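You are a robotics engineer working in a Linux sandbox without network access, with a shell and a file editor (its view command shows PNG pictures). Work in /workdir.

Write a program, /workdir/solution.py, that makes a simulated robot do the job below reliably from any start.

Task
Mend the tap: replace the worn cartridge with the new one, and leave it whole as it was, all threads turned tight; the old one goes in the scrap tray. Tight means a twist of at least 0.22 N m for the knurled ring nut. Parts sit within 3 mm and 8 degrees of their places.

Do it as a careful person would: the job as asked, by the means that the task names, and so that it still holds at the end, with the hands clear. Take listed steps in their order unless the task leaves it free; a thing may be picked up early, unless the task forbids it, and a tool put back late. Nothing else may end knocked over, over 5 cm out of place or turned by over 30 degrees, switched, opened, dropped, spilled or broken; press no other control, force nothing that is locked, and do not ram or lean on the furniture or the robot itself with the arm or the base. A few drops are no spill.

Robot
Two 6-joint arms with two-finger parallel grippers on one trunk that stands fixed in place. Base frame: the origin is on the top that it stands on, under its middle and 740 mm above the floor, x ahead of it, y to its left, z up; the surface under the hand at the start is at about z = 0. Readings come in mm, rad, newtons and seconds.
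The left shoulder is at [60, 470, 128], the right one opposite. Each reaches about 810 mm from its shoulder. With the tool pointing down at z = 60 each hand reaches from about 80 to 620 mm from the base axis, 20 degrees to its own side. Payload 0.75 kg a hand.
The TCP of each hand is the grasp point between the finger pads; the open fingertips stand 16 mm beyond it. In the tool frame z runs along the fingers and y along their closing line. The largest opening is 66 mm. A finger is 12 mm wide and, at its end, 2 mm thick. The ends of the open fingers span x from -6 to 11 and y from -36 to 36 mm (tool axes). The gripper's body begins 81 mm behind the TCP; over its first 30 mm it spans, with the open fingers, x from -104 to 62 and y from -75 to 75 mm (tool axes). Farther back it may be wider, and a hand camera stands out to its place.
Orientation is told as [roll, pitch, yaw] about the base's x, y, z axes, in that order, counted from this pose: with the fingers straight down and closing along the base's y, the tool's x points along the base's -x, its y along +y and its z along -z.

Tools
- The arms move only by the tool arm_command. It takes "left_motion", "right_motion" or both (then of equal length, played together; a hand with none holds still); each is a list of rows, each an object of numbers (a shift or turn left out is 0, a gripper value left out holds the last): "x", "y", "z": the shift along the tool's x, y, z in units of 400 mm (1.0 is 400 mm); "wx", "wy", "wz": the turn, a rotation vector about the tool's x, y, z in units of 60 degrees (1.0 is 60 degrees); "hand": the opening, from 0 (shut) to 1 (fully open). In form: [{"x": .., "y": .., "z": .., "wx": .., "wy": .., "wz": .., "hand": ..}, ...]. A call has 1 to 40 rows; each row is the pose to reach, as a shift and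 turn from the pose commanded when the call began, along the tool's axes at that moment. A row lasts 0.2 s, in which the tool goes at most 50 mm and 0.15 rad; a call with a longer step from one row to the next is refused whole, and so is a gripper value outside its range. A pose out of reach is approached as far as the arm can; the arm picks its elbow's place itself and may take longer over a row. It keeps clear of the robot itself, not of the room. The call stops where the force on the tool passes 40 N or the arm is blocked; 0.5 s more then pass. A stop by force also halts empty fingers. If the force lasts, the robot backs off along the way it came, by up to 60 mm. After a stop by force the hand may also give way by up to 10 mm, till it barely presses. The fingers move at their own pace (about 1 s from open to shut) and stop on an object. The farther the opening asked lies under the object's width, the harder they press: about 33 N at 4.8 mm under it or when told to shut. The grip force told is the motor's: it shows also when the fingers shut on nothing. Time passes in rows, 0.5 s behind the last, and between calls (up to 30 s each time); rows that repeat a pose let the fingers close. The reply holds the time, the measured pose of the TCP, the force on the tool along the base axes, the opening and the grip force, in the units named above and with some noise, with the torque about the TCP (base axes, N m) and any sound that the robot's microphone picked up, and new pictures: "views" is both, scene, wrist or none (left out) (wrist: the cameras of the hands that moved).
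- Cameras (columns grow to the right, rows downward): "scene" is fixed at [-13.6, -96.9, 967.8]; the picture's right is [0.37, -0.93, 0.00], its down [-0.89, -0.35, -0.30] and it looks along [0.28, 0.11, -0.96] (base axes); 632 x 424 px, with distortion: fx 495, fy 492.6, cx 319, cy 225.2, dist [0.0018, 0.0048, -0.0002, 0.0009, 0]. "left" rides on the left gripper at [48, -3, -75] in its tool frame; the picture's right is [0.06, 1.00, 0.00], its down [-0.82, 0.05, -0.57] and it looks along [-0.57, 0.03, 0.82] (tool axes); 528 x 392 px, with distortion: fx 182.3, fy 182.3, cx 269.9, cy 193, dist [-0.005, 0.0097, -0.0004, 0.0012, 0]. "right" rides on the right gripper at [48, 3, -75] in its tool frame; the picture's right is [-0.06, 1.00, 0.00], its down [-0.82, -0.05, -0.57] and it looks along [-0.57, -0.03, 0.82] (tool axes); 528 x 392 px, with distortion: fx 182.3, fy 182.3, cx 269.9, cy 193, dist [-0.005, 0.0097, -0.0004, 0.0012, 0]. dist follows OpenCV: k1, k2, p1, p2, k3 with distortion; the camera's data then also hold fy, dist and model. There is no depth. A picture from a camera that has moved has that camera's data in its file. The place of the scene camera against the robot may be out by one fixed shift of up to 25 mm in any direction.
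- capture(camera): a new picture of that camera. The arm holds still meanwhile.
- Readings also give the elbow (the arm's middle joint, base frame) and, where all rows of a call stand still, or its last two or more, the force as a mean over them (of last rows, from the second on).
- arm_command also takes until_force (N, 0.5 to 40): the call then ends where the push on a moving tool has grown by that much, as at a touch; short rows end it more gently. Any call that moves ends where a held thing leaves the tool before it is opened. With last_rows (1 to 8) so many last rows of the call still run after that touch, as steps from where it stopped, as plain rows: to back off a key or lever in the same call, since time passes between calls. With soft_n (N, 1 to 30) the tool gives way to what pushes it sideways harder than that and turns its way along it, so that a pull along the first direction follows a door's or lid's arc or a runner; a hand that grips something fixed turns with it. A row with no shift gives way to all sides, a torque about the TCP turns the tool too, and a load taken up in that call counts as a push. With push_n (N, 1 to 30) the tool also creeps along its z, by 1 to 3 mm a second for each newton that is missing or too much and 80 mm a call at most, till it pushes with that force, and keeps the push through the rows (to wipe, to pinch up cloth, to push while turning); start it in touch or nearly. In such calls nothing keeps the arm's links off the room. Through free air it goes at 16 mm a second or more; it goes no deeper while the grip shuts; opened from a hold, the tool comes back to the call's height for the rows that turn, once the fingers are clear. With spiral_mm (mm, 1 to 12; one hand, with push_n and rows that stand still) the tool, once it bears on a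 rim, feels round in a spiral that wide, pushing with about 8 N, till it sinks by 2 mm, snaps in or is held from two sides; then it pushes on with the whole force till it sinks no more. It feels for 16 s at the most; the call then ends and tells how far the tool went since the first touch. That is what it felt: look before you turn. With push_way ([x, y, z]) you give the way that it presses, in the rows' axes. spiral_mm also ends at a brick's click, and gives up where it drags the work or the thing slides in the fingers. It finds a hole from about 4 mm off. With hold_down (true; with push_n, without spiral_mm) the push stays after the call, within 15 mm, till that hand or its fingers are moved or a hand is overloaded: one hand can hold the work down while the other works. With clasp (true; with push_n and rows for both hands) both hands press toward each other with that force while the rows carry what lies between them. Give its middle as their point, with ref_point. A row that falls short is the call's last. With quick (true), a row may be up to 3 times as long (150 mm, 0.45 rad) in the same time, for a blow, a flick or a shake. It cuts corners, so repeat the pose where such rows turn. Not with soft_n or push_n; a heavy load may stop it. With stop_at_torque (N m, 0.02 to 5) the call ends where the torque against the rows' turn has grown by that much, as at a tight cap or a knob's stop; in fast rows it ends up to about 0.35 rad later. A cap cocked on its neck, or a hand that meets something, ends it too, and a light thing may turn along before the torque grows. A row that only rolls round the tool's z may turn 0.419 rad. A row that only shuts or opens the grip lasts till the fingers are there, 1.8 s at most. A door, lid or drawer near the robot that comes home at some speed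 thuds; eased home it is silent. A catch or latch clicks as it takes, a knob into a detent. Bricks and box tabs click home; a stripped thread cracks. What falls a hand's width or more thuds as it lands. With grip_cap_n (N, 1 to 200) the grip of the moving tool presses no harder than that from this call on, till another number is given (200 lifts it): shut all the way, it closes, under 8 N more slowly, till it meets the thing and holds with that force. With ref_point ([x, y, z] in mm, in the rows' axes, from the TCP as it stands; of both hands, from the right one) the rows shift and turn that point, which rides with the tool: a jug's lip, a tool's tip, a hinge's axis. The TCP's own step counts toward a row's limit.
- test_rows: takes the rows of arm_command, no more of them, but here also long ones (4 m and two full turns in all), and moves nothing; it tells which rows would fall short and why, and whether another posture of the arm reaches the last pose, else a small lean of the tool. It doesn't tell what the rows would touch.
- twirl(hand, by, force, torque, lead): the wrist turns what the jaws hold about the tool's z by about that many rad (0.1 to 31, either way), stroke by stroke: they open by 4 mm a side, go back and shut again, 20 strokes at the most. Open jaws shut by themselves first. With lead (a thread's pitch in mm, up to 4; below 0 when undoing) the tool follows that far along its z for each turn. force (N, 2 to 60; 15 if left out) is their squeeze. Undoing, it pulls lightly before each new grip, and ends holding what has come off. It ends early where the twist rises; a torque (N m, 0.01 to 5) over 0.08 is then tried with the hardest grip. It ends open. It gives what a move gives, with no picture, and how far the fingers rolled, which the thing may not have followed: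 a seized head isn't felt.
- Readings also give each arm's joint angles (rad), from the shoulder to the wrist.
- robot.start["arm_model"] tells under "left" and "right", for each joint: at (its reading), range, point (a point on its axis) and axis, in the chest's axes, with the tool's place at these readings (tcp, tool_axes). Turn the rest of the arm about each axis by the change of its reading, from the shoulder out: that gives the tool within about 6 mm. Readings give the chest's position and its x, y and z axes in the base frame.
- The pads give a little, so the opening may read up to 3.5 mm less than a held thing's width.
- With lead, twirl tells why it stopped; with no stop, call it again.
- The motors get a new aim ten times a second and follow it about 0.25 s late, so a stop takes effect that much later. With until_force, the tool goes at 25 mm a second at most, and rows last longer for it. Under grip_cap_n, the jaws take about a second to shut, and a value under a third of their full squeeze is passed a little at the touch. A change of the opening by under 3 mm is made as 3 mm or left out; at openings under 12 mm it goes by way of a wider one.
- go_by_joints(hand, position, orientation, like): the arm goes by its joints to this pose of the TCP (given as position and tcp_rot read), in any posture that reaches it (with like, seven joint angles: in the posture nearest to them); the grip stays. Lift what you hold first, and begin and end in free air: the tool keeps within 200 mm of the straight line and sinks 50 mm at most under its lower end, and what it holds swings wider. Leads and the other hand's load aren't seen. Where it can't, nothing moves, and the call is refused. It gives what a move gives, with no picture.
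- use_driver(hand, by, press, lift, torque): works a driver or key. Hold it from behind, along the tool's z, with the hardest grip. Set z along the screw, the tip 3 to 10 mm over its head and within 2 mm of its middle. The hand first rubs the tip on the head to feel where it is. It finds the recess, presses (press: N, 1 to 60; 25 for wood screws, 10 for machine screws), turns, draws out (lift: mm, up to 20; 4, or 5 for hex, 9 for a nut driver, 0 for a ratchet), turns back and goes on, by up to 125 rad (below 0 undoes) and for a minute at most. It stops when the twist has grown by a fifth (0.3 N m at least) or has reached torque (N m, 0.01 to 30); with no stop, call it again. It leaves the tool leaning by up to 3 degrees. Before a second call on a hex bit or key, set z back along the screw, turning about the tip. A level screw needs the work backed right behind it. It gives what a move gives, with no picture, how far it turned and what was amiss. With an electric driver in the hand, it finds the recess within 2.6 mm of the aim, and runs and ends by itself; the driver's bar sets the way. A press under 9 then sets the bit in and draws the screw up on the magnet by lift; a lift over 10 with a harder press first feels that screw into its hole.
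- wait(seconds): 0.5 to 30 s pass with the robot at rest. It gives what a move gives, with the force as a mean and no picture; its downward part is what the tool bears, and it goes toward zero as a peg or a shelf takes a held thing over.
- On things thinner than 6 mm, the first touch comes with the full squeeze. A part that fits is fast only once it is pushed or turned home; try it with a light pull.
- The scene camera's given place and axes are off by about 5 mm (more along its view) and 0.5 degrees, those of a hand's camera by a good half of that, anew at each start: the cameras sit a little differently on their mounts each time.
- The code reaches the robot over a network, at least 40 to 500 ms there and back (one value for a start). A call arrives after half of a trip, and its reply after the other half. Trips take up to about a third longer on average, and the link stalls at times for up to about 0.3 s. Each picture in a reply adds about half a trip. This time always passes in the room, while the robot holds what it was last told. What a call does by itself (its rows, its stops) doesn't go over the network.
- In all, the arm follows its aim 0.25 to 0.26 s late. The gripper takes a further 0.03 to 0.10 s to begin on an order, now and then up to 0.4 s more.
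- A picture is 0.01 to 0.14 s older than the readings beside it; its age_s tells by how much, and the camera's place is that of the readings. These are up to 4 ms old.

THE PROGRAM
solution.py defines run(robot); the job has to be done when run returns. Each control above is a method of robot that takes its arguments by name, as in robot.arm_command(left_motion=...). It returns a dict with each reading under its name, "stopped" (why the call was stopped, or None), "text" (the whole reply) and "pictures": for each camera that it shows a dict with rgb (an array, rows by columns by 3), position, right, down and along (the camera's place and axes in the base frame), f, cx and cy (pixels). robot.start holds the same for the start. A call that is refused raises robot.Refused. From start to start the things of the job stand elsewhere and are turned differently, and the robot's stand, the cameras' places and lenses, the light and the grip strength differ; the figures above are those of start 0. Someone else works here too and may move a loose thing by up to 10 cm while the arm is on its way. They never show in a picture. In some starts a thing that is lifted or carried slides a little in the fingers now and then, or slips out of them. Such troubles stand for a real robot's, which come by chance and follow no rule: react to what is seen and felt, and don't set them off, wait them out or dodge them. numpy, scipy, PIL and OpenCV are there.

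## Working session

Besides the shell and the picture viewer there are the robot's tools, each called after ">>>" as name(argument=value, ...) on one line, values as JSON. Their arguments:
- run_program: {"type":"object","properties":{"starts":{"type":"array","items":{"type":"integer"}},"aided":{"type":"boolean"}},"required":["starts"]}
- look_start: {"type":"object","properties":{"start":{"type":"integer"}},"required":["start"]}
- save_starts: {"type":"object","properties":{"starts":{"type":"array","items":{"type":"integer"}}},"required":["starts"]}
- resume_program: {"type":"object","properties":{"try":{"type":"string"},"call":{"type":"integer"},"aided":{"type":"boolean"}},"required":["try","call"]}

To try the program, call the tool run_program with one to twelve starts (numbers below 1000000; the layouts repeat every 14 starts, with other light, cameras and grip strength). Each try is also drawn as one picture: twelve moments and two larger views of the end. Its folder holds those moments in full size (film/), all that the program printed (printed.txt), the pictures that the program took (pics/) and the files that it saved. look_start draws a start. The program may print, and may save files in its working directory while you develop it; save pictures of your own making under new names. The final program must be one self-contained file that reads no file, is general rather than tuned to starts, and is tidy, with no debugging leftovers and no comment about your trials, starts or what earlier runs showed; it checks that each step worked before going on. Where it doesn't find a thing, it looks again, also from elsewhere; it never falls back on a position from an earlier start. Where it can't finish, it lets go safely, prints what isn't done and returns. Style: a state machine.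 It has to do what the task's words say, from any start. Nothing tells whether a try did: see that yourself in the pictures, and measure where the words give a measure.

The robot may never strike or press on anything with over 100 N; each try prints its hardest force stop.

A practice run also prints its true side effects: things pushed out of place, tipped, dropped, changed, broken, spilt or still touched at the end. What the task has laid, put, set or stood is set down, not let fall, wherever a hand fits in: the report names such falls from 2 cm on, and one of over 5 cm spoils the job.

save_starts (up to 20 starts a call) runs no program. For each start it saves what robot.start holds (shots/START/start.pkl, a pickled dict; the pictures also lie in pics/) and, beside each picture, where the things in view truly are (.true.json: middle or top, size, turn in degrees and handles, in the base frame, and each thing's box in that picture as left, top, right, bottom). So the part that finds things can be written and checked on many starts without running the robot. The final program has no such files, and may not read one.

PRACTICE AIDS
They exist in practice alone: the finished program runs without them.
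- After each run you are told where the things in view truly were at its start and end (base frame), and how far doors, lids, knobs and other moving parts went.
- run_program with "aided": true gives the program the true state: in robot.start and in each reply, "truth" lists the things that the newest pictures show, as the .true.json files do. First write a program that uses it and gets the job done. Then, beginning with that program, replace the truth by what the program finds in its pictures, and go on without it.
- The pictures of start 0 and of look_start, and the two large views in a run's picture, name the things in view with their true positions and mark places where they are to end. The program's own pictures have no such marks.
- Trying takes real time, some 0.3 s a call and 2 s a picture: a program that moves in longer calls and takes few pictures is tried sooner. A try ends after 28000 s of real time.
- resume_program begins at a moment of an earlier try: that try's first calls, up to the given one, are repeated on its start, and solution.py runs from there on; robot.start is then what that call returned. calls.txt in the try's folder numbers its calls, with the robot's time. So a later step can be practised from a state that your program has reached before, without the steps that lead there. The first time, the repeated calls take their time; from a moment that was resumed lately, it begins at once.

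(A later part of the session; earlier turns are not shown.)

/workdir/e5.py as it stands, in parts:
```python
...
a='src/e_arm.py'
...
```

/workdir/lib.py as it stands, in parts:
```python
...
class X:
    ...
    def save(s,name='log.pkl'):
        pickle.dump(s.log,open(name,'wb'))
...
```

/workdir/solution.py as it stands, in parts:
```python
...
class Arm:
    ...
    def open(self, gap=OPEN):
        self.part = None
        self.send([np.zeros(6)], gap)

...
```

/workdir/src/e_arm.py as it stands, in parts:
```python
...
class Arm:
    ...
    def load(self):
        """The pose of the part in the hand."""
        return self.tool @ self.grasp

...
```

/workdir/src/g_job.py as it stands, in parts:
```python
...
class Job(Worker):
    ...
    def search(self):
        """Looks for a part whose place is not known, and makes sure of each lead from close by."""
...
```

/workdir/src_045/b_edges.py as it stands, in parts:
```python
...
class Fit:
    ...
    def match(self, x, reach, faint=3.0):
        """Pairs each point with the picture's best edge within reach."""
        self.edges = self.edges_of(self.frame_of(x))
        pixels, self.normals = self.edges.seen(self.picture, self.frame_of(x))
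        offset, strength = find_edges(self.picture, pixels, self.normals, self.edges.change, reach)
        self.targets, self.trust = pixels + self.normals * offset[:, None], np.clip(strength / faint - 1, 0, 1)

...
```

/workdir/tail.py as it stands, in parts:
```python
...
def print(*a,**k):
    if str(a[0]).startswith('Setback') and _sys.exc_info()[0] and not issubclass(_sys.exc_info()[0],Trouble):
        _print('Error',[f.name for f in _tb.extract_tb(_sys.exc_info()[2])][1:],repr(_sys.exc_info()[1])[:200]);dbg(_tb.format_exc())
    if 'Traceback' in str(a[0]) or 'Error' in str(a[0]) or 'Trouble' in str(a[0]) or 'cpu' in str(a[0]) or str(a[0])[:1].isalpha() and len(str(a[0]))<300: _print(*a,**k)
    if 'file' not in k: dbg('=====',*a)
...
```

>>> run_program(starts=[142,143,144,145,146,147,148,149,150,151,152,153])

```text
start 142: the program ran to its end; ended at 689 s after 334 calls; force stops 0; side effects: none; picture: runs/051_start142/film.png
truly, at the start (base frame, mm): new cartridge middle [144.0, -79.0, 31.0], turned -3.0 degrees; chrome shroud middle [115.0, 50.0, 99.0], turned -90.0 degrees; tap lever middle [115.0, 18.0, 137.0], turned -90.0 degrees; scrap tray top [99.0, -200.0, 4.0], turned 100.0 degrees; mixer tap leaflet middle [359.0, -207.0, 133.0], turned -106.0 degrees; scrap tray middle [99.0, -200.0, 15.0], turned 100.0 degrees
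truly, at the end (base frame, mm): chrome shroud middle [115.0, 50.0, 99.0], turned -91.0 degrees; tap lever middle [115.0, 18.0, 137.0], turned -90.0 degrees; worn cartridge middle [98.0, -198.0, 35.0], turned -135.0 degrees; scrap tray top [99.0, -200.0, 4.0], turned 100.0 degrees; mixer tap leaflet middle [359.0, -207.0, 133.0], turned -106.0 degrees; scrap tray middle [99.0, -200.0, 15.0], turned 100.0 degrees
     0 s  survey 
    48 s  take_stock 
    62 s  choose 
    62 s  take_off lever
    71 s  lift_off lever
    76 s  deliver lever
    76 s  park lever
    94 s  choose lever
    94 s  take_off shroud
   105 s  lift_off shroud
   117 s  deliver shroud
   117 s  park shroud
   133 s  choose shroud
   133 s  unscrew ring nut
   222 s  lift_off ring nut
   230 s  deliver ring nut
   230 s  park ring nut
   246 s  choose ring nut
   246 s  take_off worn cartridge
   262 s  lift_off worn cartridge
   267 s  deliver worn cartridge
   267 s  park worn cartridge
   283 s  choose worn cartridge
   283 s  fetch worn cartridge
   300 s  deliver worn cartridge
   300 s  scrap worn cartridge
   320 s  choose worn cartridge
   320 s  check_tray worn cartridge
   321 s  choose worn cartridge
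   321 s  fetch new cartridge
   354 s  deliver new cartridge
   354 s  put_on new cartridge
   385 s  choose new cartridge
   385 s  check_seat new cartridge
    it sits 0.7 mm over its seat
   387 s  choose new cartridge
   387 s  fetch ring nut
   401 s  deliver ring nut
   401 s  put_on ring nut
   441 s  choose ring nut
   441 s  tighten ring nut
    the ring nut took a twist of 0.46 N m
   579 s  choose ring nut
   579 s  fetch shroud
   594 s  deliver shroud
   594 s  put_on shroud
   630 s  choose shroud
   630 s  check_seat shroud
    it sits 0.2 mm over its seat and has snapped in
   633 s  choose shroud
   633 s  fetch lever
   648 s  deliver lever
   648 s  put_on lever
   680 s  choose lever
   680 s  check_seat lever
    it sits -0.3 mm over its seat and has snapped in
   683 s  choose lever
The tap is mended.

start 143: the program ran to its end; ended at 572 s after 320 calls; force stops 0; side effects: none; picture: runs/051_start143/film.png
truly, at the start (base frame, mm): new cartridge middle [107.0, 11.0, 31.0], turned -174.0 degrees; chrome shroud middle [215.0, 50.0, 99.0], turned -90.0 degrees; tap lever middle [215.0, 18.0, 137.0], turned -90.0 degrees; scrap tray top [264.0, -124.0, 4.0], turned 57.0 degrees; scrap tray middle [264.0, -124.0, 15.0], turned 57.0 degrees; mixer tap leaflet middle [584.0, -137.0, 133.0], turned -100.0 degrees
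truly, at the end (base frame, mm): chrome shroud middle [215.0, 50.0, 99.0], turned -91.0 degrees; tap lever middle [215.0, 18.0, 137.0], turned -90.0 degrees; worn cartridge middle [262.0, -128.0, 35.0], turned -59.0 degrees; scrap tray top [264.0, -124.0, 4.0], turned 57.0 degrees; scrap tray middle [264.0, -124.0, 15.0], turned 57.0 degrees
     0 s  survey 
    44 s  take_stock 
    57 s  choose 
    57 s  take_off lever
    64 s  lift_off lever
    69 s  deliver lever
    69 s  park lever
    84 s  choose lever
    84 s  take_off shroud
    93 s  lift_off shroud
   103 s  deliver shroud
   103 s  park shroud
   118 s  choose shroud
   118 s  unscrew ring nut
   182 s  lift_off ring nut
   188 s  deliver ring nut
   188 s  park ring nut
   201 s  choose ring nut
   201 s  take_off worn cartridge
   215 s  lift_off worn cartridge
   220 s  deliver worn cartridge
   220 s  park worn cartridge
   234 s  choose worn cartridge
   234 s  fetch worn cartridge
   251 s  deliver worn cartridge
   251 s  scrap worn cartridge
   268 s  choose worn cartridge
   268 s  check_tray worn cartridge
   269 s  choose worn cartridge
   269 s  fetch new cartridge
   294 s  deliver new cartridge
   294 s  put_on new cartridge
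   322 s  choose new cartridge
   322 s  check_seat new cartridge
    it sits 0.1 mm over its seat
   324 s  choose new cartridge
   324 s  fetch ring nut
   335 s  deliver ring nut
   335 s  put_on ring nut
   370 s  choose ring nut
   370 s  tighten ring nut
    the ring nut took a twist of 0.43 N m
   466 s  choose ring nut
   466 s  fetch shroud
   477 s  deliver shroud
   477 s  put_on shroud
   505 s  choose shroud
   505 s  check_seat shroud
    it sits 0.6 mm over its seat and has snapped in
   508 s  choose shroud
   508 s  fetch lever
   520 s  deliver lever
   520 s  park lever
   531 s  choose lever
   531 s  fetch lever
   541 s  deliver lever
   541 s  put_on lever
   565 s  choose lever
   565 s  check_seat lever
    it sits -0.4 mm over its seat and has snapped in
   567 s  choose lever
The tap is mended.

start 144: the program ran to its end; ended at 613 s after 327 calls; force stops 0; side effects: none; picture: runs/051_start144/film.png
truly, at the start (base frame, mm): new cartridge middle [277.0, -227.0, 31.0], turned -170.0 degrees; chrome shroud middle [215.0, -50.0, 99.0], turned -90.0 degrees; tap lever middle [215.0, -82.0, 137.0], turned -90.0 degrees; scrap tray top [225.0, -400.0, 4.0], turned -90.0 degrees; scrap tray middle [225.0, -400.0, 15.0], turned -90.0 degrees
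truly, at the end (base frame, mm): chrome shroud middle [215.0, -50.0, 99.0], turned -94.0 degrees; tap lever middle [214.0, -81.0, 137.0], turned -92.0 degrees; worn cartridge middle [224.0, -401.0, 35.0], turned -15.0 degrees; scrap tray top [225.0, -400.0, 4.0], turned -90.0 degrees; scrap tray middle [225.0, -400.0, 15.0], turned -90.0 degrees
     0 s  survey 
    54 s  take_stock 
    74 s  choose 
    74 s  take_off lever
    82 s  lift_off lever
    87 s  deliver lever
    87 s  park lever
   102 s  choose lever
   102 s  take_off shroud
   114 s  lift_off shroud
   123 s  deliver shroud
   123 s  park shroud
   139 s  choose shroud
   139 s  unscrew ring nut
   201 s  lift_off ring nut
   207 s  deliver ring nut
   207 s  park ring nut
   223 s  choose ring nut
   223 s  take_off worn cartridge
   243 s  lift_off worn cartridge
   249 s  deliver worn cartridge
   249 s  scrap worn cartridge
   267 s  choose worn cartridge
   267 s  check_tray worn cartridge
   268 s  choose worn cartridge
   268 s  fetch new cartridge
   289 s  deliver new cartridge
   289 s  put_on new cartridge
   320 s  choose new cartridge
   320 s  check_seat new cartridge
    it sits 0.3 mm over its seat
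   322 s  choose new cartridge
   322 s  fetch ring nut
   335 s  deliver ring nut
   335 s  put_on ring nut
   376 s  choose ring nut
   376 s  tighten ring nut
    the ring nut took a twist of 0.47 N m
   488 s  choose ring nut
   488 s  fetch shroud
   503 s  deliver shroud
   503 s  put_on shroud
   534 s  choose shroud
   534 s  check_seat shroud
    it sits -0.7 mm over its seat and has snapped in
   536 s  choose shroud
   536 s  fetch lever
   549 s  deliver lever
   549 s  park lever
   561 s  choose lever
   561 s  fetch lever
   572 s  deliver lever
   572 s  put_on lever
   601 s  choose lever
   601 s  check_seat lever
    it sits -0.3 mm over its seat and has snapped in
   604 s  choose lever
The tap is mended.

start 145: the program ran to its end; ended at 571 s after 304 calls; force stops 0; side effects: none; picture: runs/051_start145/film.png
truly, at the start (base frame, mm): new cartridge middle [305.0, 24.0, 31.0], turned 59.0 degrees; chrome shroud middle [215.0, -50.0, 99.0], turned -90.0 degrees; tap lever middle [215.0, -82.0, 137.0], turned -90.0 degrees; scrap tray top [225.0, -400.0, 4.0], turned -90.0 degrees; scrap tray middle [225.0, -400.0, 15.0], turned -90.0 degrees; mixer tap leaflet middle [471.0, -168.0, 133.0], turned -89.0 degrees
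truly, at the end (base frame, mm): new cartridge middle [216.0, -50.0, 109.0], turned 60.0 degrees; chrome shroud middle [215.0, -50.0, 99.0], turned -92.0 degrees; tap lever middle [215.0, -81.0, 137.0], turned -91.0 degrees; worn cartridge middle [227.0, -403.0, 35.0], turned -90.0 degrees; scrap tray top [225.0, -400.0, 4.0], turned -90.0 degrees; scrap tray middle [225.0, -400.0, 15.0], turned -90.0 degrees; mixer tap leaflet middle [471.0, -168.0, 133.0], turned -89.0 degrees
     0 s  survey 
    53 s  take_stock 
    72 s  choose 
    72 s  take_off lever
    81 s  lift_off lever
    85 s  deliver lever
    85 s  park lever
   100 s  choose lever
   100 s  take_off shroud
   109 s  lift_off shroud
   118 s  deliver shroud
   118 s  park shroud
   134 s  choose shroud
   134 s  unscrew ring nut
   196 s  lift_off ring nut
   204 s  deliver ring nut
   204 s  park ring nut
   223 s  choose ring nut
   223 s  take_off worn cartridge
   240 s  lift_off worn cartridge
   244 s  deliver worn cartridge
   244 s  scrap worn cartridge
   261 s  choose worn cartridge
   261 s  check_tray worn cartridge
   262 s  choose worn cartridge
   262 s  fetch new cartridge
   286 s  deliver new cartridge
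   286 s  put_on new cartridge
   314 s  choose new cartridge
   314 s  check_seat new cartridge
    it sits 0.3 mm over its seat
   316 s  choose new cartridge
   316 s  fetch ring nut
   332 s  deliver ring nut
   332 s  put_on ring nut
   372 s  choose ring nut
   372 s  tighten ring nut
    the ring nut took a twist of 0.39 N m
   472 s  choose ring nut
   472 s  fetch shroud
   484 s  deliver shroud
   484 s  put_on shroud
   518 s  choose shroud
   518 s  check_seat shroud
    it sits -1.3 mm over its seat and has snapped in
   521 s  choose shroud
   521 s  fetch lever
   533 s  deliver lever
   533 s  put_on lever
   558 s  choose lever
   558 s  check_seat lever
    it sits 0.0 mm over its seat and has snapped in
   561 s  choose lever
The tap is mended.

start 146: the program ran to its end; ended at 640 s after 319 calls; force stops 0; side effects: none; picture: runs/051_start146/film.png
truly, at the start (base frame, mm): new cartridge middle [175.0, -190.0, 31.0], turned -55.0 degrees; chrome shroud middle [215.0, -50.0, 99.0], turned -90.0 degrees; tap lever middle [215.0, -82.0, 137.0], turned -90.0 degrees; scrap tray top [225.0, -400.0, 4.0], turned -90.0 degrees; scrap tray middle [225.0, -400.0, 15.0], turned -90.0 degrees; mixer tap leaflet middle [484.0, -307.0, 133.0], turned -87.0 degrees
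truly, at the end (base frame, mm): new cartridge middle [215.0, -51.0, 109.0], turned -160.0 degrees; chrome shroud middle [215.0, -50.0, 99.0], turned -91.0 degrees; tap lever middle [213.0, -81.0, 137.0], turned -93.0 degrees; worn cartridge middle [225.0, -400.0, 35.0], turned -1.0 degrees; scrap tray top [225.0, -400.0, 4.0], turned -90.0 degrees; scrap tray middle [225.0, -400.0, 15.0], turned -90.0 degrees; mixer tap leaflet middle [484.0, -307.0, 133.0], turned -87.0 degrees
     0 s  survey 
    55 s  take_stock 
    73 s  choose 
    73 s  take_off lever
    82 s  lift_off lever
    86 s  deliver lever
    86 s  park lever
   103 s  choose lever
   103 s  take_off shroud
   113 s  lift_off shroud
   123 s  deliver shroud
   123 s  park shroud
   147 s  choose shroud
   147 s  unscrew ring nut
   220 s  lift_off ring nut
   226 s  deliver ring nut
   226 s  park ring nut
   240 s  choose ring nut
   240 s  take_off worn cartridge
   260 s  lift_off worn cartridge
   265 s  deliver worn cartridge
   265 s  scrap worn cartridge
   283 s  choose worn cartridge
   283 s  check_tray worn cartridge
   284 s  choose worn cartridge
   284 s  fetch new cartridge
   309 s  deliver new cartridge
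   309 s  put_on new cartridge
   341 s  choose new cartridge
   341 s  check_seat new cartridge
    it sits 0.7 mm over its seat
   343 s  choose new cartridge
   343 s  fetch ring nut
   369 s  deliver ring nut
   369 s  put_on ring nut
   421 s  choose ring nut
   421 s  tighten ring nut
    the ring nut took a twist of 0.50 N m
   528 s  choose ring nut
   528 s  fetch shroud
   550 s  deliver shroud
   550 s  put_on shroud
   588 s  choose shroud
   588 s  check_seat shroud
    it sits -0.6 mm over its seat and has snapped in
   591 s  choose shroud
   591 s  fetch lever
   603 s  deliver lever
   603 s  put_on lever
   628 s  choose lever
   628 s  check_seat lever
    it sits 0.1 mm over its seat and has snapped in
   630 s  choose lever
The tap is mended.

start 147: the program ran to its end; ended at 620 s after 332 calls; force stops 0; side effects: none; picture: runs/051_start147/film.png
truly, at the start (base frame, mm): new cartridge middle [209.0, -262.0, 31.0], turned 65.0 degrees; chrome shroud middle [215.0, -50.0, 99.0], turned -90.0 degrees; tap lever middle [215.0, -82.0, 137.0], turned -90.0 degrees; scrap tray top [225.0, -400.0, 4.0], turned -90.0 degrees; scrap tray middle [225.0, -400.0, 15.0], turned -90.0 degrees; mixer tap leaflet middle [536.0, -167.0, 133.0], turned -90.0 degrees
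truly, at the end (base frame, mm): chrome shroud middle [215.0, -50.0, 99.0], turned -88.0 degrees; tap lever middle [215.0, -81.0, 137.0], turned -91.0 degrees; worn cartridge middle [225.0, -400.0, 35.0], turned -91.0 degrees; scrap tray top [225.0, -400.0, 4.0], turned -90.0 degrees; scrap tray middle [225.0, -400.0, 15.0], turned -90.0 degrees; mixer tap leaflet middle [536.0, -167.0, 133.0], turned -90.0 degrees
     0 s  survey 
    53 s  take_stock 
    70 s  choose 
    70 s  take_off lever
    77 s  lift_off lever
    82 s  deliver lever
    82 s  park lever
    96 s  choose lever
    96 s  take_off shroud
   106 s  lift_off shroud
   116 s  deliver shroud
   116 s  park shroud
   132 s  choose shroud
   132 s  unscrew ring nut
   196 s  lift_off ring nut
Setback: the ring nut slipped in the fingers
   202 s  recover ring nut
   206 s  choose ring nut
   206 s  unscrew ring nut
   261 s  lift_off ring nut
   268 s  deliver ring nut
   268 s  park ring nut
   282 s  choose ring nut
   282 s  take_off worn cartridge
   295 s  lift_off worn cartridge
   300 s  deliver worn cartridge
   300 s  scrap worn cartridge
   318 s  choose worn cartridge
   318 s  check_tray worn cartridge
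   319 s  choose worn cartridge
   319 s  fetch new cartridge
   339 s  deliver new cartridge
   339 s  put_on new cartridge
   368 s  choose new cartridge
   368 s  check_seat new cartridge
    it sits 0.4 mm over its seat
   370 s  choose new cartridge
   370 s  fetch ring nut
   382 s  deliver ring nut
   382 s  put_on ring nut
   422 s  choose ring nut
   422 s  tighten ring nut
    the ring nut took a twist of 0.55 N m
   527 s  choose ring nut
   527 s  fetch shroud
   539 s  deliver shroud
   539 s  put_on shroud
   569 s  choose shroud
   569 s  check_seat shroud
    it sits 0.7 mm over its seat and has snapped in
   571 s  choose shroud
   571 s  fetch lever
   583 s  deliver lever
   583 s  put_on lever
   608 s  choose lever
   608 s  check_seat lever
    it sits -0.0 mm over its seat and has snapped in
   610 s  choose lever
The tap is mended.

start 148: the program ran to its end; ended at 577 s after 342 calls; force stops 0; side effects: none; picture: runs/051_start148/film.png
truly, at the start (base frame, mm): new cartridge middle [83.0, -106.0, 31.0], turned 94.0 degrees; chrome shroud middle [215.0, 50.0, 99.0], turned -90.0 degrees; tap lever middle [215.0, 18.0, 137.0], turned -90.0 degrees; scrap tray top [225.0, -300.0, 4.0], turned -90.0 degrees; mixer tap leaflet middle [453.0, -174.0, 133.0], turned -97.0 degrees; scrap tray middle [225.0, -300.0, 15.0], turned -90.0 degrees
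truly, at the end (base frame, mm): chrome shroud middle [215.0, 50.0, 99.0], turned -90.0 degrees; tap lever middle [215.0, 18.0, 137.0], turned -91.0 degrees; worn cartridge middle [223.0, -300.0, 35.0], turned -137.0 degrees; scrap tray top [225.0, -300.0, 4.0], turned -90.0 degrees; scrap tray middle [225.0, -300.0, 15.0], turned -90.0 degrees; mixer tap leaflet middle [453.0, -174.0, 133.0], turned -97.0 degrees
     0 s  survey 
    42 s  take_stock 
    54 s  choose 
    54 s  take_off lever
    61 s  lift_off lever
    66 s  deliver lever
    66 s  park lever
    80 s  choose lever
    80 s  take_off shroud
    89 s  lift_off shroud
    98 s  deliver shroud
    98 s  park shroud
   112 s  choose shroud
   112 s  unscrew ring nut
   177 s  lift_off ring nut
   184 s  deliver ring nut
   184 s  park ring nut
   198 s  choose ring nut
   198 s  take_off worn cartridge
   211 s  lift_off worn cartridge
   215 s  deliver worn cartridge
   215 s  park worn cartridge
   228 s  choose worn cartridge
   228 s  fetch worn cartridge
   245 s  deliver worn cartridge
   245 s  scrap worn cartridge
   261 s  choose worn cartridge
   261 s  check_tray worn cartridge
   262 s  choose worn cartridge
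   262 s  fetch new cartridge
   282 s  deliver new cartridge
   282 s  park new cartridge
   294 s  choose new cartridge
   294 s  fetch new cartridge
   312 s  deliver new cartridge
   312 s  put_on new cartridge
   338 s  choose new cartridge
   338 s  check_seat new cartridge
    it sits -0.1 mm over its seat
   340 s  choose new cartridge
   340 s  fetch ring nut
   352 s  deliver ring nut
   352 s  put_on ring nut
   385 s  choose ring nut
   385 s  tighten ring nut
    the ring nut took a twist of 0.44 N m
   495 s  choose ring nut
   495 s  fetch shroud
   506 s  deliver shroud
   506 s  put_on shroud
   533 s  choose shroud
   533 s  check_seat shroud
    it sits -0.4 mm over its seat and has snapped in
   535 s  choose shroud
   535 s  fetch lever
   546 s  deliver lever
   546 s  put_on lever
   570 s  choose lever
   570 s  check_seat lever
    it sits 0.0 mm over its seat and has snapped in
   572 s  choose lever
The tap is mended.

start 149: the program ran to its end; ended at 623 s after 335 calls; force stops 0; side effects: none; picture: runs/051_start149/film.png
truly, at the start (base frame, mm): new cartridge middle [194.0, -82.0, 31.0], turned 82.0 degrees; chrome shroud middle [215.0, 50.0, 99.0], turned -90.0 degrees; tap lever middle [215.0, 18.0, 137.0], turned -90.0 degrees; scrap tray top [225.0, -300.0, 4.0], turned -90.0 degrees; mixer tap leaflet middle [417.0, -116.0, 133.0], turned -84.0 degrees; scrap tray middle [225.0, -300.0, 15.0], turned -90.0 degrees
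truly, at the end (base frame, mm): chrome shroud middle [215.0, 50.0, 99.0], turned -90.0 degrees; tap lever middle [214.0, 18.0, 137.0], turned -91.0 degrees; worn cartridge middle [225.0, -300.0, 35.0], turned -88.0 degrees; scrap tray top [225.0, -300.0, 4.0], turned -90.0 degrees; scrap tray middle [225.0, -300.0, 15.0], turned -90.0 degrees; mixer tap leaflet middle [417.0, -116.0, 133.0], turned -84.0 degrees
     0 s  survey 
    44 s  take_stock 
    56 s  choose 
    56 s  take_off lever
    65 s  lift_off lever
    69 s  deliver lever
    69 s  park lever
    83 s  choose lever
    83 s  take_off shroud
    91 s  lift_off shroud
   100 s  deliver shroud
   100 s  park shroud
   115 s  choose shroud
   115 s  unscrew ring nut
   176 s  lift_off ring nut
   182 s  deliver ring nut
   182 s  park ring nut
   196 s  choose ring nut
   196 s  take_off worn cartridge
   210 s  lift_off worn cartridge
   215 s  deliver worn cartridge
   215 s  park worn cartridge
   228 s  choose worn cartridge
   228 s  fetch worn cartridge
   242 s  deliver worn cartridge
   242 s  scrap worn cartridge
   260 s  choose worn cartridge
   260 s  check_tray worn cartridge
   261 s  choose worn cartridge
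   261 s  fetch new cartridge
   283 s  deliver new cartridge
   283 s  park new cartridge
   294 s  choose new cartridge
   294 s  fetch new cartridge
   310 s  deliver new cartridge
   310 s  put_on new cartridge
   333 s  choose new cartridge
   333 s  check_seat new cartridge
    it sits -0.3 mm over its seat
   335 s  choose new cartridge
   335 s  fetch ring nut
   346 s  deliver ring nut
   346 s  put_on ring nut
   382 s  choose ring nut
   382 s  tighten ring nut
    the ring nut took a twist of 0.48 N m
   477 s  choose ring nut
   477 s  fetch shroud
   487 s  deliver shroud
   487 s  put_on shroud
   516 s  choose shroud
   516 s  check_seat shroud
    it sits 0.1 mm over its seat and has snapped in
   518 s  choose shroud
   518 s  fetch lever
Setback: the lever slipped in the fingers
   530 s  recover lever
Setback: the left arm stopped in row 1 (left hand): the held thing left the tool; the commanded pose is now the measured one
   530 s  recover lever
   533 s  choose lever
   533 s  search lever
   549 s  choose lever
   549 s  fetch lever
   593 s  deliver lever
   593 s  put_on lever
   617 s  choose lever
   617 s  check_seat lever
    it sits 0.0 mm over its seat and has snapped in
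   619 s  choose lever
The tap is mended.

start 150: the program ran to its end; ended at 543 s after 304 calls; force stops 0; side effects: none; picture: runs/051_start150/film.png
truly, at the start (base frame, mm): new cartridge middle [184.0, -189.0, 31.0], turned -120.0 degrees; chrome shroud middle [215.0, -50.0, 99.0], turned -90.0 degrees; tap lever middle [215.0, -82.0, 137.0], turned -90.0 degrees; scrap tray top [225.0, -400.0, 4.0], turned -90.0 degrees; scrap tray middle [225.0, -400.0, 15.0], turned -90.0 degrees
truly, at the end (base frame, mm): new cartridge middle [215.0, -51.0, 109.0], turned 122.0 degrees; chrome shroud middle [215.0, -50.0, 99.0], turned -97.0 degrees; tap lever middle [214.0, -81.0, 137.0], turned -92.0 degrees; worn cartridge middle [227.0, -402.0, 35.0], turned -92.0 degrees; scrap tray top [225.0, -400.0, 4.0], turned -90.0 degrees; scrap tray middle [225.0, -400.0, 15.0], turned -90.0 degrees
     0 s  survey 
    50 s  take_stock 
    67 s  choose 
    67 s  take_off lever
    74 s  lift_off lever
    78 s  deliver lever
    78 s  park lever
    93 s  choose lever
    93 s  take_off shroud
   102 s  lift_off shroud
   112 s  deliver shroud
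   112 s  park shroud
   125 s  choose shroud
   125 s  unscrew ring nut
   189 s  lift_off ring nut
   195 s  deliver ring nut
   195 s  park ring nut
   218 s  choose ring nut
   218 s  take_off worn cartridge
   228 s  lift_off worn cartridge
   233 s  deliver worn cartridge
   233 s  scrap worn cartridge
   250 s  choose worn cartridge
   250 s  check_tray worn cartridge
   251 s  choose worn cartridge
   251 s  fetch new cartridge
   276 s  deliver new cartridge
   276 s  put_on new cartridge
   304 s  choose new cartridge
   304 s  check_seat new cartridge
    it sits 0.8 mm over its seat
   306 s  choose new cartridge
   306 s  fetch ring nut
   317 s  deliver ring nut
   317 s  put_on ring nut
   356 s  choose ring nut
   356 s  tighten ring nut
    the ring nut took a twist of 0.44 N m
   458 s  choose ring nut
   458 s  fetch shroud
   469 s  deliver shroud
   469 s  put_on shroud
   496 s  choose shroud
   496 s  check_seat shroud
    it sits -1.2 mm over its seat and has snapped in
   498 s  choose shroud
   498 s  fetch lever
   509 s  deliver lever
   509 s  put_on lever
   532 s  choose lever
   532 s  check_seat lever
    it sits 0.1 mm over its seat and has snapped in
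   534 s  choose lever
The tap is mended.

start 151: the program ran to its end; ended at 737 s after 338 calls; force stops 0; side effects: none; picture: runs/051_start151/film.png
truly, at the start (base frame, mm): new cartridge middle [251.0, -192.0, 31.0], turned 149.0 degrees; chrome shroud middle [215.0, -50.0, 99.0], turned -90.0 degrees; tap lever middle [215.0, -82.0, 137.0], turned -90.0 degrees; scrap tray top [225.0, -400.0, 4.0], turned -90.0 degrees; scrap tray middle [225.0, -400.0, 15.0], turned -90.0 degrees; mixer tap leaflet middle [510.0, -324.0, 133.0], turned -86.0 degrees
truly, at the end (base frame, mm): new cartridge middle [215.0, -51.0, 109.0], turned 108.0 degrees; chrome shroud middle [215.0, -50.0, 99.0], turned -91.0 degrees; tap lever middle [216.0, -81.0, 137.0], turned -89.0 degrees; worn cartridge middle [224.0, -402.0, 35.0], turned -30.0 degrees; scrap tray top [225.0, -400.0, 4.0], turned -90.0 degrees; scrap tray middle [225.0, -400.0, 15.0], turned -90.0 degrees; mixer tap leaflet middle [510.0, -324.0, 133.0], turned -86.0 degrees
     0 s  survey 
    59 s  take_stock 
    78 s  choose 
    78 s  take_off lever
    87 s  lift_off lever
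    93 s  deliver lever
    93 s  park lever
   109 s  choose lever
   109 s  take_off shroud
   121 s  lift_off shroud
   132 s  deliver shroud
   132 s  park shroud
   150 s  choose shroud
   150 s  unscrew ring nut
   222 s  lift_off ring nut
   230 s  deliver ring nut
   230 s  park ring nut
   247 s  choose ring nut
   247 s  take_off worn cartridge
   266 s  lift_off worn cartridge
   273 s  deliver worn cartridge
   273 s  scrap worn cartridge
   293 s  choose worn cartridge
   293 s  check_tray worn cartridge
   295 s  choose worn cartridge
   295 s  fetch new cartridge
   318 s  deliver new cartridge
   318 s  put_on new cartridge
   349 s  choose new cartridge
   349 s  check_seat new cartridge
    it sits 0.4 mm over its seat
   351 s  choose new cartridge
   351 s  fetch ring nut
Setback: the fingers did not close on the ring nut
   363 s  doubt ring nut
   363 s  recover ring nut
   366 s  choose ring nut
   366 s  search ring nut
   415 s  choose ring nut
   415 s  fetch ring nut
   444 s  deliver ring nut
   444 s  put_on ring nut
   495 s  choose ring nut
   495 s  tighten ring nut
    the ring nut took a twist of 0.45 N m
   622 s  choose ring nut
   622 s  fetch shroud
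   636 s  deliver shroud
   636 s  put_on shroud
   673 s  choose shroud
   673 s  check_seat shroud
    it sits -1.6 mm over its seat and has snapped in
   676 s  choose shroud
   676 s  fetch lever
   690 s  deliver lever
   690 s  put_on lever
   723 s  choose lever
   723 s  check_seat lever
    it sits 0.0 mm over its seat and has snapped in
   726 s  choose lever
The tap is mended.

start 152: the program ran to its end; ended at 603 s after 315 calls; force stops 0; side effects: none; picture: runs/051_start152/film.png
truly, at the start (base frame, mm): new cartridge middle [342.0, 87.0, 31.0], turned 135.0 degrees; chrome shroud middle [215.0, 50.0, 99.0], turned -90.0 degrees; tap lever middle [215.0, 18.0, 137.0], turned -90.0 degrees; scrap tray top [225.0, -300.0, 4.0], turned -90.0 degrees; mixer tap leaflet middle [503.0, -182.0, 133.0], turned -94.0 degrees; scrap tray middle [225.0, -300.0, 15.0], turned -90.0 degrees
truly, at the end (base frame, mm): chrome shroud middle [215.0, 50.0, 99.0], turned -96.0 degrees; tap lever middle [215.0, 18.0, 137.0], turned -90.0 degrees; worn cartridge middle [223.0, -301.0, 35.0], turned -165.0 degrees; scrap tray top [225.0, -300.0, 4.0], turned -90.0 degrees; scrap tray middle [225.0, -300.0, 15.0], turned -90.0 degrees; mixer tap leaflet middle [503.0, -182.0, 133.0], turned -94.0 degrees
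     0 s  survey 
    47 s  take_stock 
    60 s  choose 
    60 s  take_off lever
    69 s  lift_off lever
    73 s  deliver lever
    73 s  park lever
    89 s  choose lever
    89 s  take_off shroud
    99 s  lift_off shroud
   109 s  deliver shroud
   109 s  park shroud
   125 s  choose shroud
   125 s  unscrew ring nut
   196 s  lift_off ring nut
   203 s  deliver ring nut
   203 s  park ring nut
   217 s  choose ring nut
   217 s  take_off worn cartridge
   232 s  lift_off worn cartridge
   238 s  deliver worn cartridge
   238 s  park worn cartridge
   253 s  choose worn cartridge
   253 s  fetch worn cartridge
   270 s  deliver worn cartridge
   270 s  scrap worn cartridge
   288 s  choose worn cartridge
   288 s  check_tray worn cartridge
   289 s  choose worn cartridge
   289 s  fetch new cartridge
   315 s  deliver new cartridge
   315 s  put_on new cartridge
   344 s  choose new cartridge
   344 s  check_seat new cartridge
    it sits 0.8 mm over its seat
   346 s  choose new cartridge
   346 s  fetch ring nut
   362 s  deliver ring nut
   362 s  put_on ring nut
   402 s  choose ring nut
   402 s  tighten ring nut
    the ring nut took a twist of 0.43 N m
   505 s  choose ring nut
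   505 s  fetch shroud
   518 s  deliver shroud
   518 s  put_on shroud
   550 s  choose shroud
   550 s  check_seat shroud
    it sits -0.8 mm over its seat and has snapped in
   553 s  choose shroud
   553 s  fetch lever
   565 s  deliver lever
   565 s  put_on lever
   595 s  choose lever
   595 s  check_seat lever
    it sits 0.0 mm over its seat and has snapped in
   597 s  choose lever
The tap is mended.

start 153: the program ran to its end; ended at 548 s after 303 calls; force stops 0; side effects: none; picture: runs/051_start153/film.png
truly, at the start (base frame, mm): new cartridge middle [173.0, -229.0, 31.0], turned -159.0 degrees; chrome shroud middle [215.0, -50.0, 99.0], turned -90.0 degrees; tap lever middle [215.0, -82.0, 137.0], turned -90.0 degrees; scrap tray top [311.0, -206.0, 4.0], turned 159.0 degrees; scrap tray middle [311.0, -206.0, 15.0], turned 159.0 degrees
truly, at the end (base frame, mm): new cartridge middle [215.0, -50.0, 109.0], turned -149.0 degrees; chrome shroud middle [215.0, -50.0, 99.0], turned -92.0 degrees; tap lever middle [215.0, -82.0, 137.0], turned -91.0 degrees; worn cartridge middle [312.0, -204.0, 35.0], turned -105.0 degrees; scrap tray top [311.0, -206.0, 4.0], turned 159.0 degrees; scrap tray middle [311.0, -206.0, 15.0], turned 159.0 degrees
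     0 s  survey 
    51 s  take_stock 
    68 s  choose 
    68 s  take_off lever
    78 s  lift_off lever
    81 s  deliver lever
    81 s  park lever
    96 s  choose lever
    96 s  take_off shroud
   107 s  lift_off shroud
   116 s  deliver shroud
   116 s  park shroud
   130 s  choose shroud
   130 s  unscrew ring nut
   190 s  lift_off ring nut
   196 s  deliver ring nut
   196 s  park ring nut
   210 s  choose ring nut
   210 s  take_off worn cartridge
   227 s  lift_off worn cartridge
   231 s  deliver worn cartridge
   231 s  scrap worn cartridge
   245 s  choose worn cartridge
   245 s  check_tray worn cartridge
   246 s  choose worn cartridge
   246 s  fetch new cartridge
   267 s  deliver new cartridge
   267 s  put_on new cartridge
   296 s  choose new cartridge
   296 s  check_seat new cartridge
    it sits 0.1 mm over its seat
   298 s  choose new cartridge
   298 s  fetch ring nut
   318 s  deliver ring nut
   318 s  put_on ring nut
   364 s  choose ring nut
   364 s  tighten ring nut
    the ring nut took a twist of 0.44 N m
   462 s  choose ring nut
   462 s  fetch shroud
   473 s  deliver shroud
   473 s  put_on shroud
   500 s  choose shroud
   500 s  check_seat shroud
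    it sits 0.2 mm over its seat and has snapped in
   502 s  choose shroud
   502 s  fetch lever
   513 s  deliver lever
   513 s  put_on lever
   538 s  choose lever
   538 s  check_seat lever
    it sits 0.1 mm over its seat and has snapped in
   539 s  choose lever
The tap is mended.
```

```bash
cd /workdir && cp solution.py solution_051.py.txt && cp -r src src_051 && python3 - <<'EOF'
from PIL import Image, ImageDraw
import glob
ims=[]
for s in range(142,154):
    f=sorted(glob.glob(f'runs/051_start{s}/film/*'))
    if s==142: print(f)
    im=Image.open(f'runs/051_start{s}/film.png').convert('RGB').crop((130,680,560,960))
    ImageDraw.Draw(im).text((4,4),str(s),fill='white')
    ims.append(im)
W,H=ims[0].size
m=Image.new('RGB',(W*3,H*4))
for k,im in enumerate(ims): m.paste(im,(k%3*W,k//3*H))
m.save('v/a.png')
EOF
```

```text
['runs/051_start142/film/00_0s.png', 'runs/051_start142/film/01_23s.png', 'runs/051_start142/film/02_63s.png', 'runs/051_start142/film/03_86s.png', 'runs/051_start142/film/04_122s.png', 'runs/051_start142/film/05_154s.png', 'runs/051_start142/film/06_220s.png', 'runs/051_start142/film/07_279s.png', 'runs/051_start142/film/08_393s.png', 'runs/051_start142/film/09_493s.png', 'runs/051_start142/film/10_642s.png', 'runs/051_start142/film/11_689s.png']
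```

View /workdir/v/a.png

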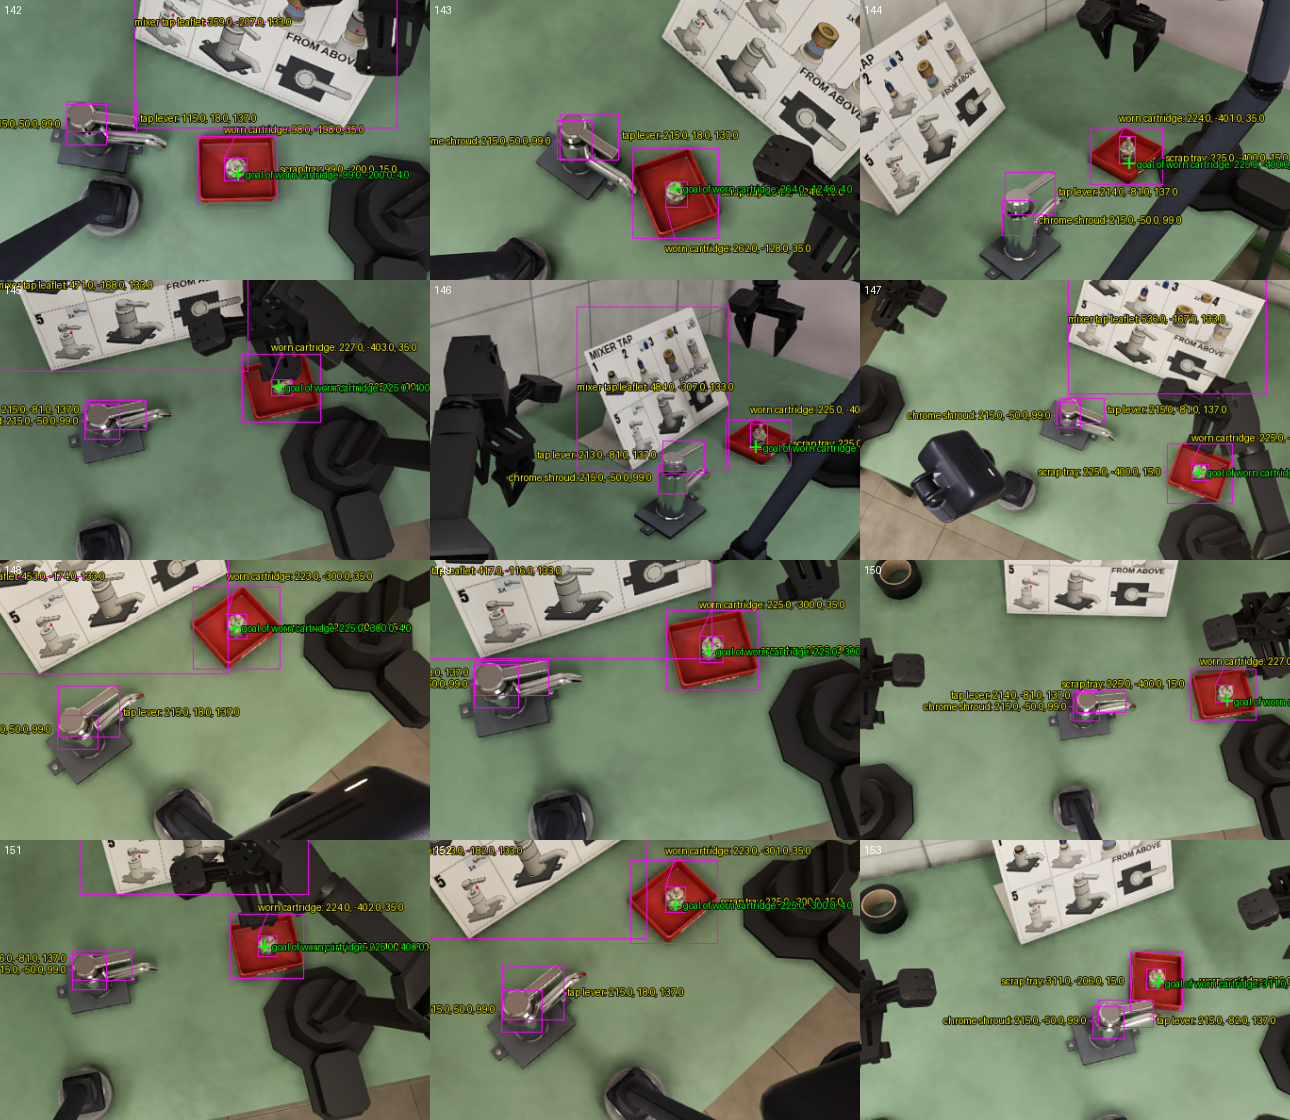

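```bash
cd /workdir && cat > t35.py <<'EOF'
import pickle,sys,re
for run in sys.argv[1:]:
    LOG,_=pickle.load(open(f'runs/{run}/log.pkl','rb'))
    dbg={}
    for l in open(f'runs/{run}/debug.txt'):
        m=re.match(r'(\d+) [\d.]+ (\S+) ([lr]) .*\| \[(.*?)\] (-?\d+)',l)
        if m: dbg[int(m[1])]=(m[2],m[3],m[5],re.search(r'gap ([\d.]+)',l)[1])
    last=None;print('==',run)
    for k,(n,a,r) in enumerate(LOG):
        if isinstance(r,str): continue
        for t in r.get('truth') or []:
            if 'shroud' in t['name'] and 'centre' in t:
                key=(tuple(t['centre']),t['yaw'])
                if key!=last: print(k,t['centre'],t['yaw'],t['tilt'],dbg.get(k));last=key
EOF
python3 t35.py 050_start119 050_start122 050_start124
```

```text
== 050_start119
0 [215.0, -50.0, 99.0] -90.0 0 None
54 [215.0, -50.0, 107.0] -90.0 0 ('step<slide_to<lift_off', 'r', '-85', '55.6')
55 [215.0, -50.0, 116.0] -90.0 0 ('step<slide_to<lift_off', 'r', '-85', '55.6')
56 [216.0, -50.0, 128.0] -90.0 0 ('step<slide_to<lift_off', 'r', '-85', '55.6')
57 [215.0, -49.0, 139.0] -90.0 0 ('step<slide_to<lift_off', 'r', '-85', '55.6')
58 [214.0, -49.0, 151.0] -90.0 0 ('step<slide_to<lift_off', 'r', '-85', '55.6')
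59 [215.0, -50.0, 165.0] -90.0 0 ('step<slide_to<lift_off', 'r', '-85', '55.6')
60 [214.0, -49.0, 174.0] -90.0 0 ('step<slide_to<lift_off', 'r', '-86', '55.6')
61 [184.0, -85.0, 175.0] -4.0 0 ('go<travel<park', 'r', '1', '55.6')
62 [158.0, -118.0, 113.0] 76.0 0 ('go<travel<park', 'r', '81', '55.6')
63 [125.0, -157.0, 41.0] -171.0 1 ('go<travel<park', 'r', '-166', '55.6')
64 [112.0, -171.0, 54.0] -142.0 1 ('go<travel<park', 'r', '-130', '54.6')
65 [112.0, -170.0, 54.0] -142.0 1 ('look<look<park', 'r', '-130', '54.6')
66 [113.0, -172.0, 34.0] -142.0 0 ('go<travel<set_down<park', 'r', '-130', '54.6')
67 [114.0, -172.0, 30.0] -142.0 0 ('step<settle<set_down<park', 'r', '-131', '54.6')
68 [114.0, -171.0, 21.0] -142.0 0 ('step<shift<set_down<park', 'r', '-131', '54.5')
289 [115.0, -171.0, 21.0] -143.0 0 ('close_on<take_hold<fetch', 'r', '-131', '54.5')
290 [114.0, -172.0, 42.0] -143.0 0 ('go<fetch', 'r', '-131', '54.5')
292 [144.0, -137.0, 63.0] 121.0 1 ('go<travel<put_on', 'r', '133', '54.5')
293 [169.0, -106.0, 115.0] 37.0 1 ('go<travel<put_on', 'r', '49', '54.5')
294 [199.0, -66.0, 170.0] -57.0 1 ('go<travel<put_on', 'r', '-46', '54.5')
295 [213.0, -48.0, 175.0] -97.0 1 ('go<travel<put_on', 'r', '-85', '54.5')
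296 [213.0, -48.0, 176.0] -97.0 1 ('look<look<put_on', 'r', '-85', '54.5')
297 [215.0, -49.0, 176.0] -97.0 0 ('step<settle<put_on', 'r', '-85', '54.5')
298 [215.0, -51.0, 166.0] -97.0 1 ('step<slide_to<lower_on<<genexpr><put_on', 'r', '-85', '54.5')
299 [215.0, -50.0, 157.0] -97.0 1 ('step<slide_to<lower_on<<genexpr><put_on', 'r', '-85', '54.5')
300 [214.0, -51.0, 146.0] -97.0 0 ('step<slide_to<lower_on<<genexpr><put_on', 'r', '-85', '54.5')
302 [214.0, -51.0, 140.0] -97.0 1 ('step<lower_on<<genexpr><put_on', 'r', '-85', '54.5')
303 [214.0, -49.0, 134.0] -96.0 1 ('step<lower_on<<genexpr><put_on', 'r', '-85', '54.5')
304 [215.0, -49.0, 132.0] -96.0 1 ('step<lower_on<<genexpr><put_on', 'r', '-85', '54.5')
305 [215.0, -49.0, 128.0] -97.0 1 ('step<lower_on<<genexpr><put_on', 'r', '-85', '54.5')
306 [215.0, -49.0, 123.0] -97.0 1 ('step<lower_on<<genexpr><put_on', 'r', '-85', '54.5')
307 [215.0, -49.0, 117.0] -97.0 1 ('step<lower_on<<genexpr><put_on', 'r', '-85', '54.5')
308 [215.0, -49.0, 110.0] -97.0 1 ('step<lower_on<<genexpr><put_on', 'r', '-85', '54.5')
309 [215.0, -49.0, 103.0] -97.0 1 ('step<lower_on<<genexpr><put_on', 'r', '-85', '54.5')
310 [215.0, -50.0, 100.0] -97.0 1 ('step<lower_on<<genexpr><put_on', 'r', '-85', '54.5')
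312 [215.0, -50.0, 99.0] -97.0 0 ('press<put_on', 'r', '-84', '54.5')
== 050_start122
0 [215.0, -50.0, 99.0] -90.0 0 None
49 [217.0, -50.0, 107.0] -90.0 0 ('step<slide_to<lift_off', 'r', '-86', '55.6')
50 [216.0, -49.0, 118.0] -90.0 1 ('step<slide_to<lift_off', 'r', '-86', '55.6')
51 [216.0, -49.0, 130.0] -90.0 0 ('step<slide_to<lift_off', 'r', '-86', '55.6')
52 [215.0, -48.0, 141.0] -90.0 0 ('step<slide_to<lift_off', 'r', '-86', '55.6')
53 [214.0, -48.0, 153.0] -90.0 0 ('step<slide_to<lift_off', 'r', '-86', '55.6')
54 [215.0, -49.0, 165.0] -90.0 0 ('step<slide_to<lift_off', 'r', '-86', '55.6')
55 [215.0, -49.0, 175.0] -90.0 0 ('step<slide_to<lift_off', 'r', '-86', '55.6')
56 [86.0, -170.0, 39.0] -76.0 1 ('go<travel<park', 'r', '-71', '55.6')
57 [85.0, -169.0, 53.0] -76.0 1 ('go<travel<park', 'r', '-71', '55.6')
58 [85.0, -169.0, 54.0] -76.0 1 ('look<look<park', 'r', '-71', '55.6')
59 [86.0, -171.0, 33.0] -61.0 2 ('go<travel<set_down<park', 'r', '-56', '55.6')
60 [85.0, -173.0, 21.0] -61.0 0 ('step<shift<set_down<park', 'r', '-56', '55.6')
239 [86.0, -172.0, 21.0] -62.0 0 ('close_on<take_hold<fetch', 'r', '-52', '55.1')
240 [86.0, -172.0, 41.0] -62.0 0 ('go<fetch', 'r', '-52', '55.1')
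241 [86.0, -171.0, 41.0] -62.0 0 ('look<look<fetch', 'r', '-52', '55.1')
242 [207.0, -55.0, 171.0] -93.0 1 ('go<travel<put_on', 'r', '-84', '55.1')
243 [215.0, -48.0, 176.0] -95.0 1 ('go<travel<put_on', 'r', '-86', '55.1')
244 [215.0, -48.0, 177.0] -95.0 1 ('look<look<put_on', 'r', '-86', '55.1')
245 [216.0, -51.0, 177.0] -95.0 1 ('step<settle<put_on', 'r', '-86', '55.1')
246 [215.0, -49.0, 170.0] -95.0 2 ('step<slide_to<lower_on<<genexpr><put_on', 'r', '-86', '55.1')
247 [214.0, -49.0, 160.0] -95.0 2 ('step<slide_to<lower_on<<genexpr><put_on', 'r', '-86', '55.1')
248 [215.0, -50.0, 149.0] -95.0 2 ('step<slide_to<lower_on<<genexpr><put_on', 'r', '-86', '55.1')
250 [215.0, -51.0, 144.0] -95.0 1 ('step<lower_on<<genexpr><put_on', 'r', '-86', '55.1')
251 [215.0, -50.0, 140.0] -95.0 2 ('step<lower_on<<genexpr><put_on', 'r', '-86', '55.1')
252 [214.0, -51.0, 134.0] -95.0 1 ('step<lower_on<<genexpr><put_on', 'r', '-86', '55.1')
253 [214.0, -51.0, 128.0] -95.0 1 ('step<lower_on<<genexpr><put_on', 'r', '-86', '55.1')
254 [214.0, -51.0, 119.0] -95.0 1 ('step<lower_on<<genexpr><put_on', 'r', '-86', '55.1')
255 [214.0, -51.0, 109.0] -95.0 1 ('step<lower_on<<genexpr><put_on', 'r', '-86', '55.1')
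256 [214.0, -51.0, 104.0] -95.0 1 ('step<lower_on<<genexpr><put_on', 'r', '-86', '55.1')
257 [215.0, -51.0, 101.0] -95.0 1 ('step<lower_on<<genexpr><put_on', 'r', '-86', '55.1')
258 [215.0, -50.0, 100.0] -95.0 0 ('press<put_on', 'r', '-86', '55.1')
259 [215.0, -50.0, 99.0] -95.0 0 ('press<put_on', 'r', '-86', '55.1')
== 050_start124
0 [215.0, 50.0, 99.0] -90.0 0 None
48 [215.0, 50.0, 106.0] -90.0 0 ('step<slide_to<lift_off', 'l', '-89', '55.9')
49 [215.0, 49.0, 118.0] -90.0 0 ('step<slide_to<lift_off', 'l', '-89', '55.9')
50 [215.0, 50.0, 130.0] -90.0 0 ('step<slide_to<lift_off', 'l', '-89', '55.9')
51 [215.0, 49.0, 142.0] -90.0 0 ('step<slide_to<lift_off', 'l', '-89', '55.9')
52 [215.0, 49.0, 155.0] -90.0 1 ('step<slide_to<lift_off', 'l', '-89', '55.9')
53 [215.0, 50.0, 169.0] -90.0 1 ('step<slide_to<lift_off', 'l', '-89', '55.9')
54 [126.0, 173.0, 42.0] -90.0 1 ('go<travel<park', 'l', '-89', '55.9')
55 [126.0, 174.0, 55.0] -90.0 1 ('go<travel<park', 'l', '-89', '55.9')
56 [126.0, 173.0, 55.0] -90.0 1 ('look<look<park', 'l', '-89', '55.9')
57 [123.0, 175.0, 35.0] -90.0 1 ('go<travel<set_down<park', 'l', '-89', '55.9')
58 [124.0, 175.0, 29.0] -90.0 1 ('step<settle<set_down<park', 'l', '-89', '55.9')
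59 [125.0, 174.0, 21.0] -90.0 0 ('step<shift<set_down<park', 'l', '-89', '55.9')
151 [124.0, 173.0, 42.0] -91.0 0 ('go<fetch', 'l', '-86', '55.6')
153 [124.0, 175.0, 50.0] -91.0 0 ('go<travel<park', 'l', '-86', '55.6')
154 [125.0, 174.0, 51.0] -91.0 0 ('look<look<park', 'l', '-86', '55.6')
155 [124.0, 175.0, 33.0] -90.0 0 ('go<travel<set_down<park', 'l', '-86', '55.6')
156 [124.0, 175.0, 29.0] -90.0 0 ('step<settle<set_down<park', 'l', '-86', '55.6')
157 [124.0, 175.0, 21.0] -90.0 0 ('step<shift<set_down<park', 'l', '-85', '55.6')
272 [125.0, 175.0, 21.0] -90.0 0 ('close_on<take_hold<fetch', 'l', '-86', '55.9')
273 [125.0, 175.0, 42.0] -90.0 0 ('go<fetch', 'l', '-86', '55.9')
275 [214.0, 50.0, 146.0] -93.0 1 ('go<travel<put_on', 'l', '-89', '55.9')
276 [215.0, 50.0, 175.0] -93.0 1 ('go<travel<put_on', 'l', '-89', '55.9')
277 [215.0, 50.0, 176.0] -93.0 1 ('look<look<put_on', 'l', '-89', '55.9')
278 [215.0, 50.0, 167.0] -93.0 1 ('step<slide_to<lower_on<<genexpr><put_on', 'l', '-89', '55.9')
279 [213.0, 49.0, 157.0] -93.0 1 ('step<slide_to<lower_on<<genexpr><put_on', 'l', '-89', '55.9')
280 [214.0, 50.0, 150.0] -93.0 1 ('step<slide_to<lower_on<<genexpr><put_on', 'l', '-89', '55.9')
282 [214.0, 50.0, 147.0] -93.0 1 ('step<lower_on<<genexpr><put_on', 'l', '-89', '55.9')
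283 [215.0, 49.0, 143.0] -93.0 1 ('step<lower_on<<genexpr><put_on', 'l', '-89', '55.9')
284 [216.0, 50.0, 140.0] -93.0 1 ('step<lower_on<<genexpr><put_on', 'l', '-89', '55.9')
285 [213.0, 50.0, 137.0] -94.0 1 ('step<lower_on<<genexpr><put_on', 'l', '-89', '55.9')
286 [214.0, 50.0, 135.0] -94.0 1 ('step<lower_on<<genexpr><put_on', 'l', '-89', '55.9')
287 [215.0, 50.0, 131.0] -94.0 1 ('step<lower_on<<genexpr><put_on', 'l', '-89', '55.9')
288 [215.0, 50.0, 123.0] -94.0 1 ('step<lower_on<<genexpr><put_on', 'l', '-89', '55.9')
289 [216.0, 50.0, 115.0] -94.0 1 ('step<lower_on<<genexpr><put_on', 'l', '-90', '55.9')
290 [215.0, 51.0, 108.0] -94.0 1 ('step<lower_on<<genexpr><put_on', 'l', '-90', '55.9')
291 [215.0, 50.0, 100.0] -94.0 1 ('step<lower_on<<genexpr><put_on', 'l', '-90', '55.6')
293 [215.0, 50.0, 99.0] -94.0 0 ('press<put_on', 'l', '-89', '55.6')
```

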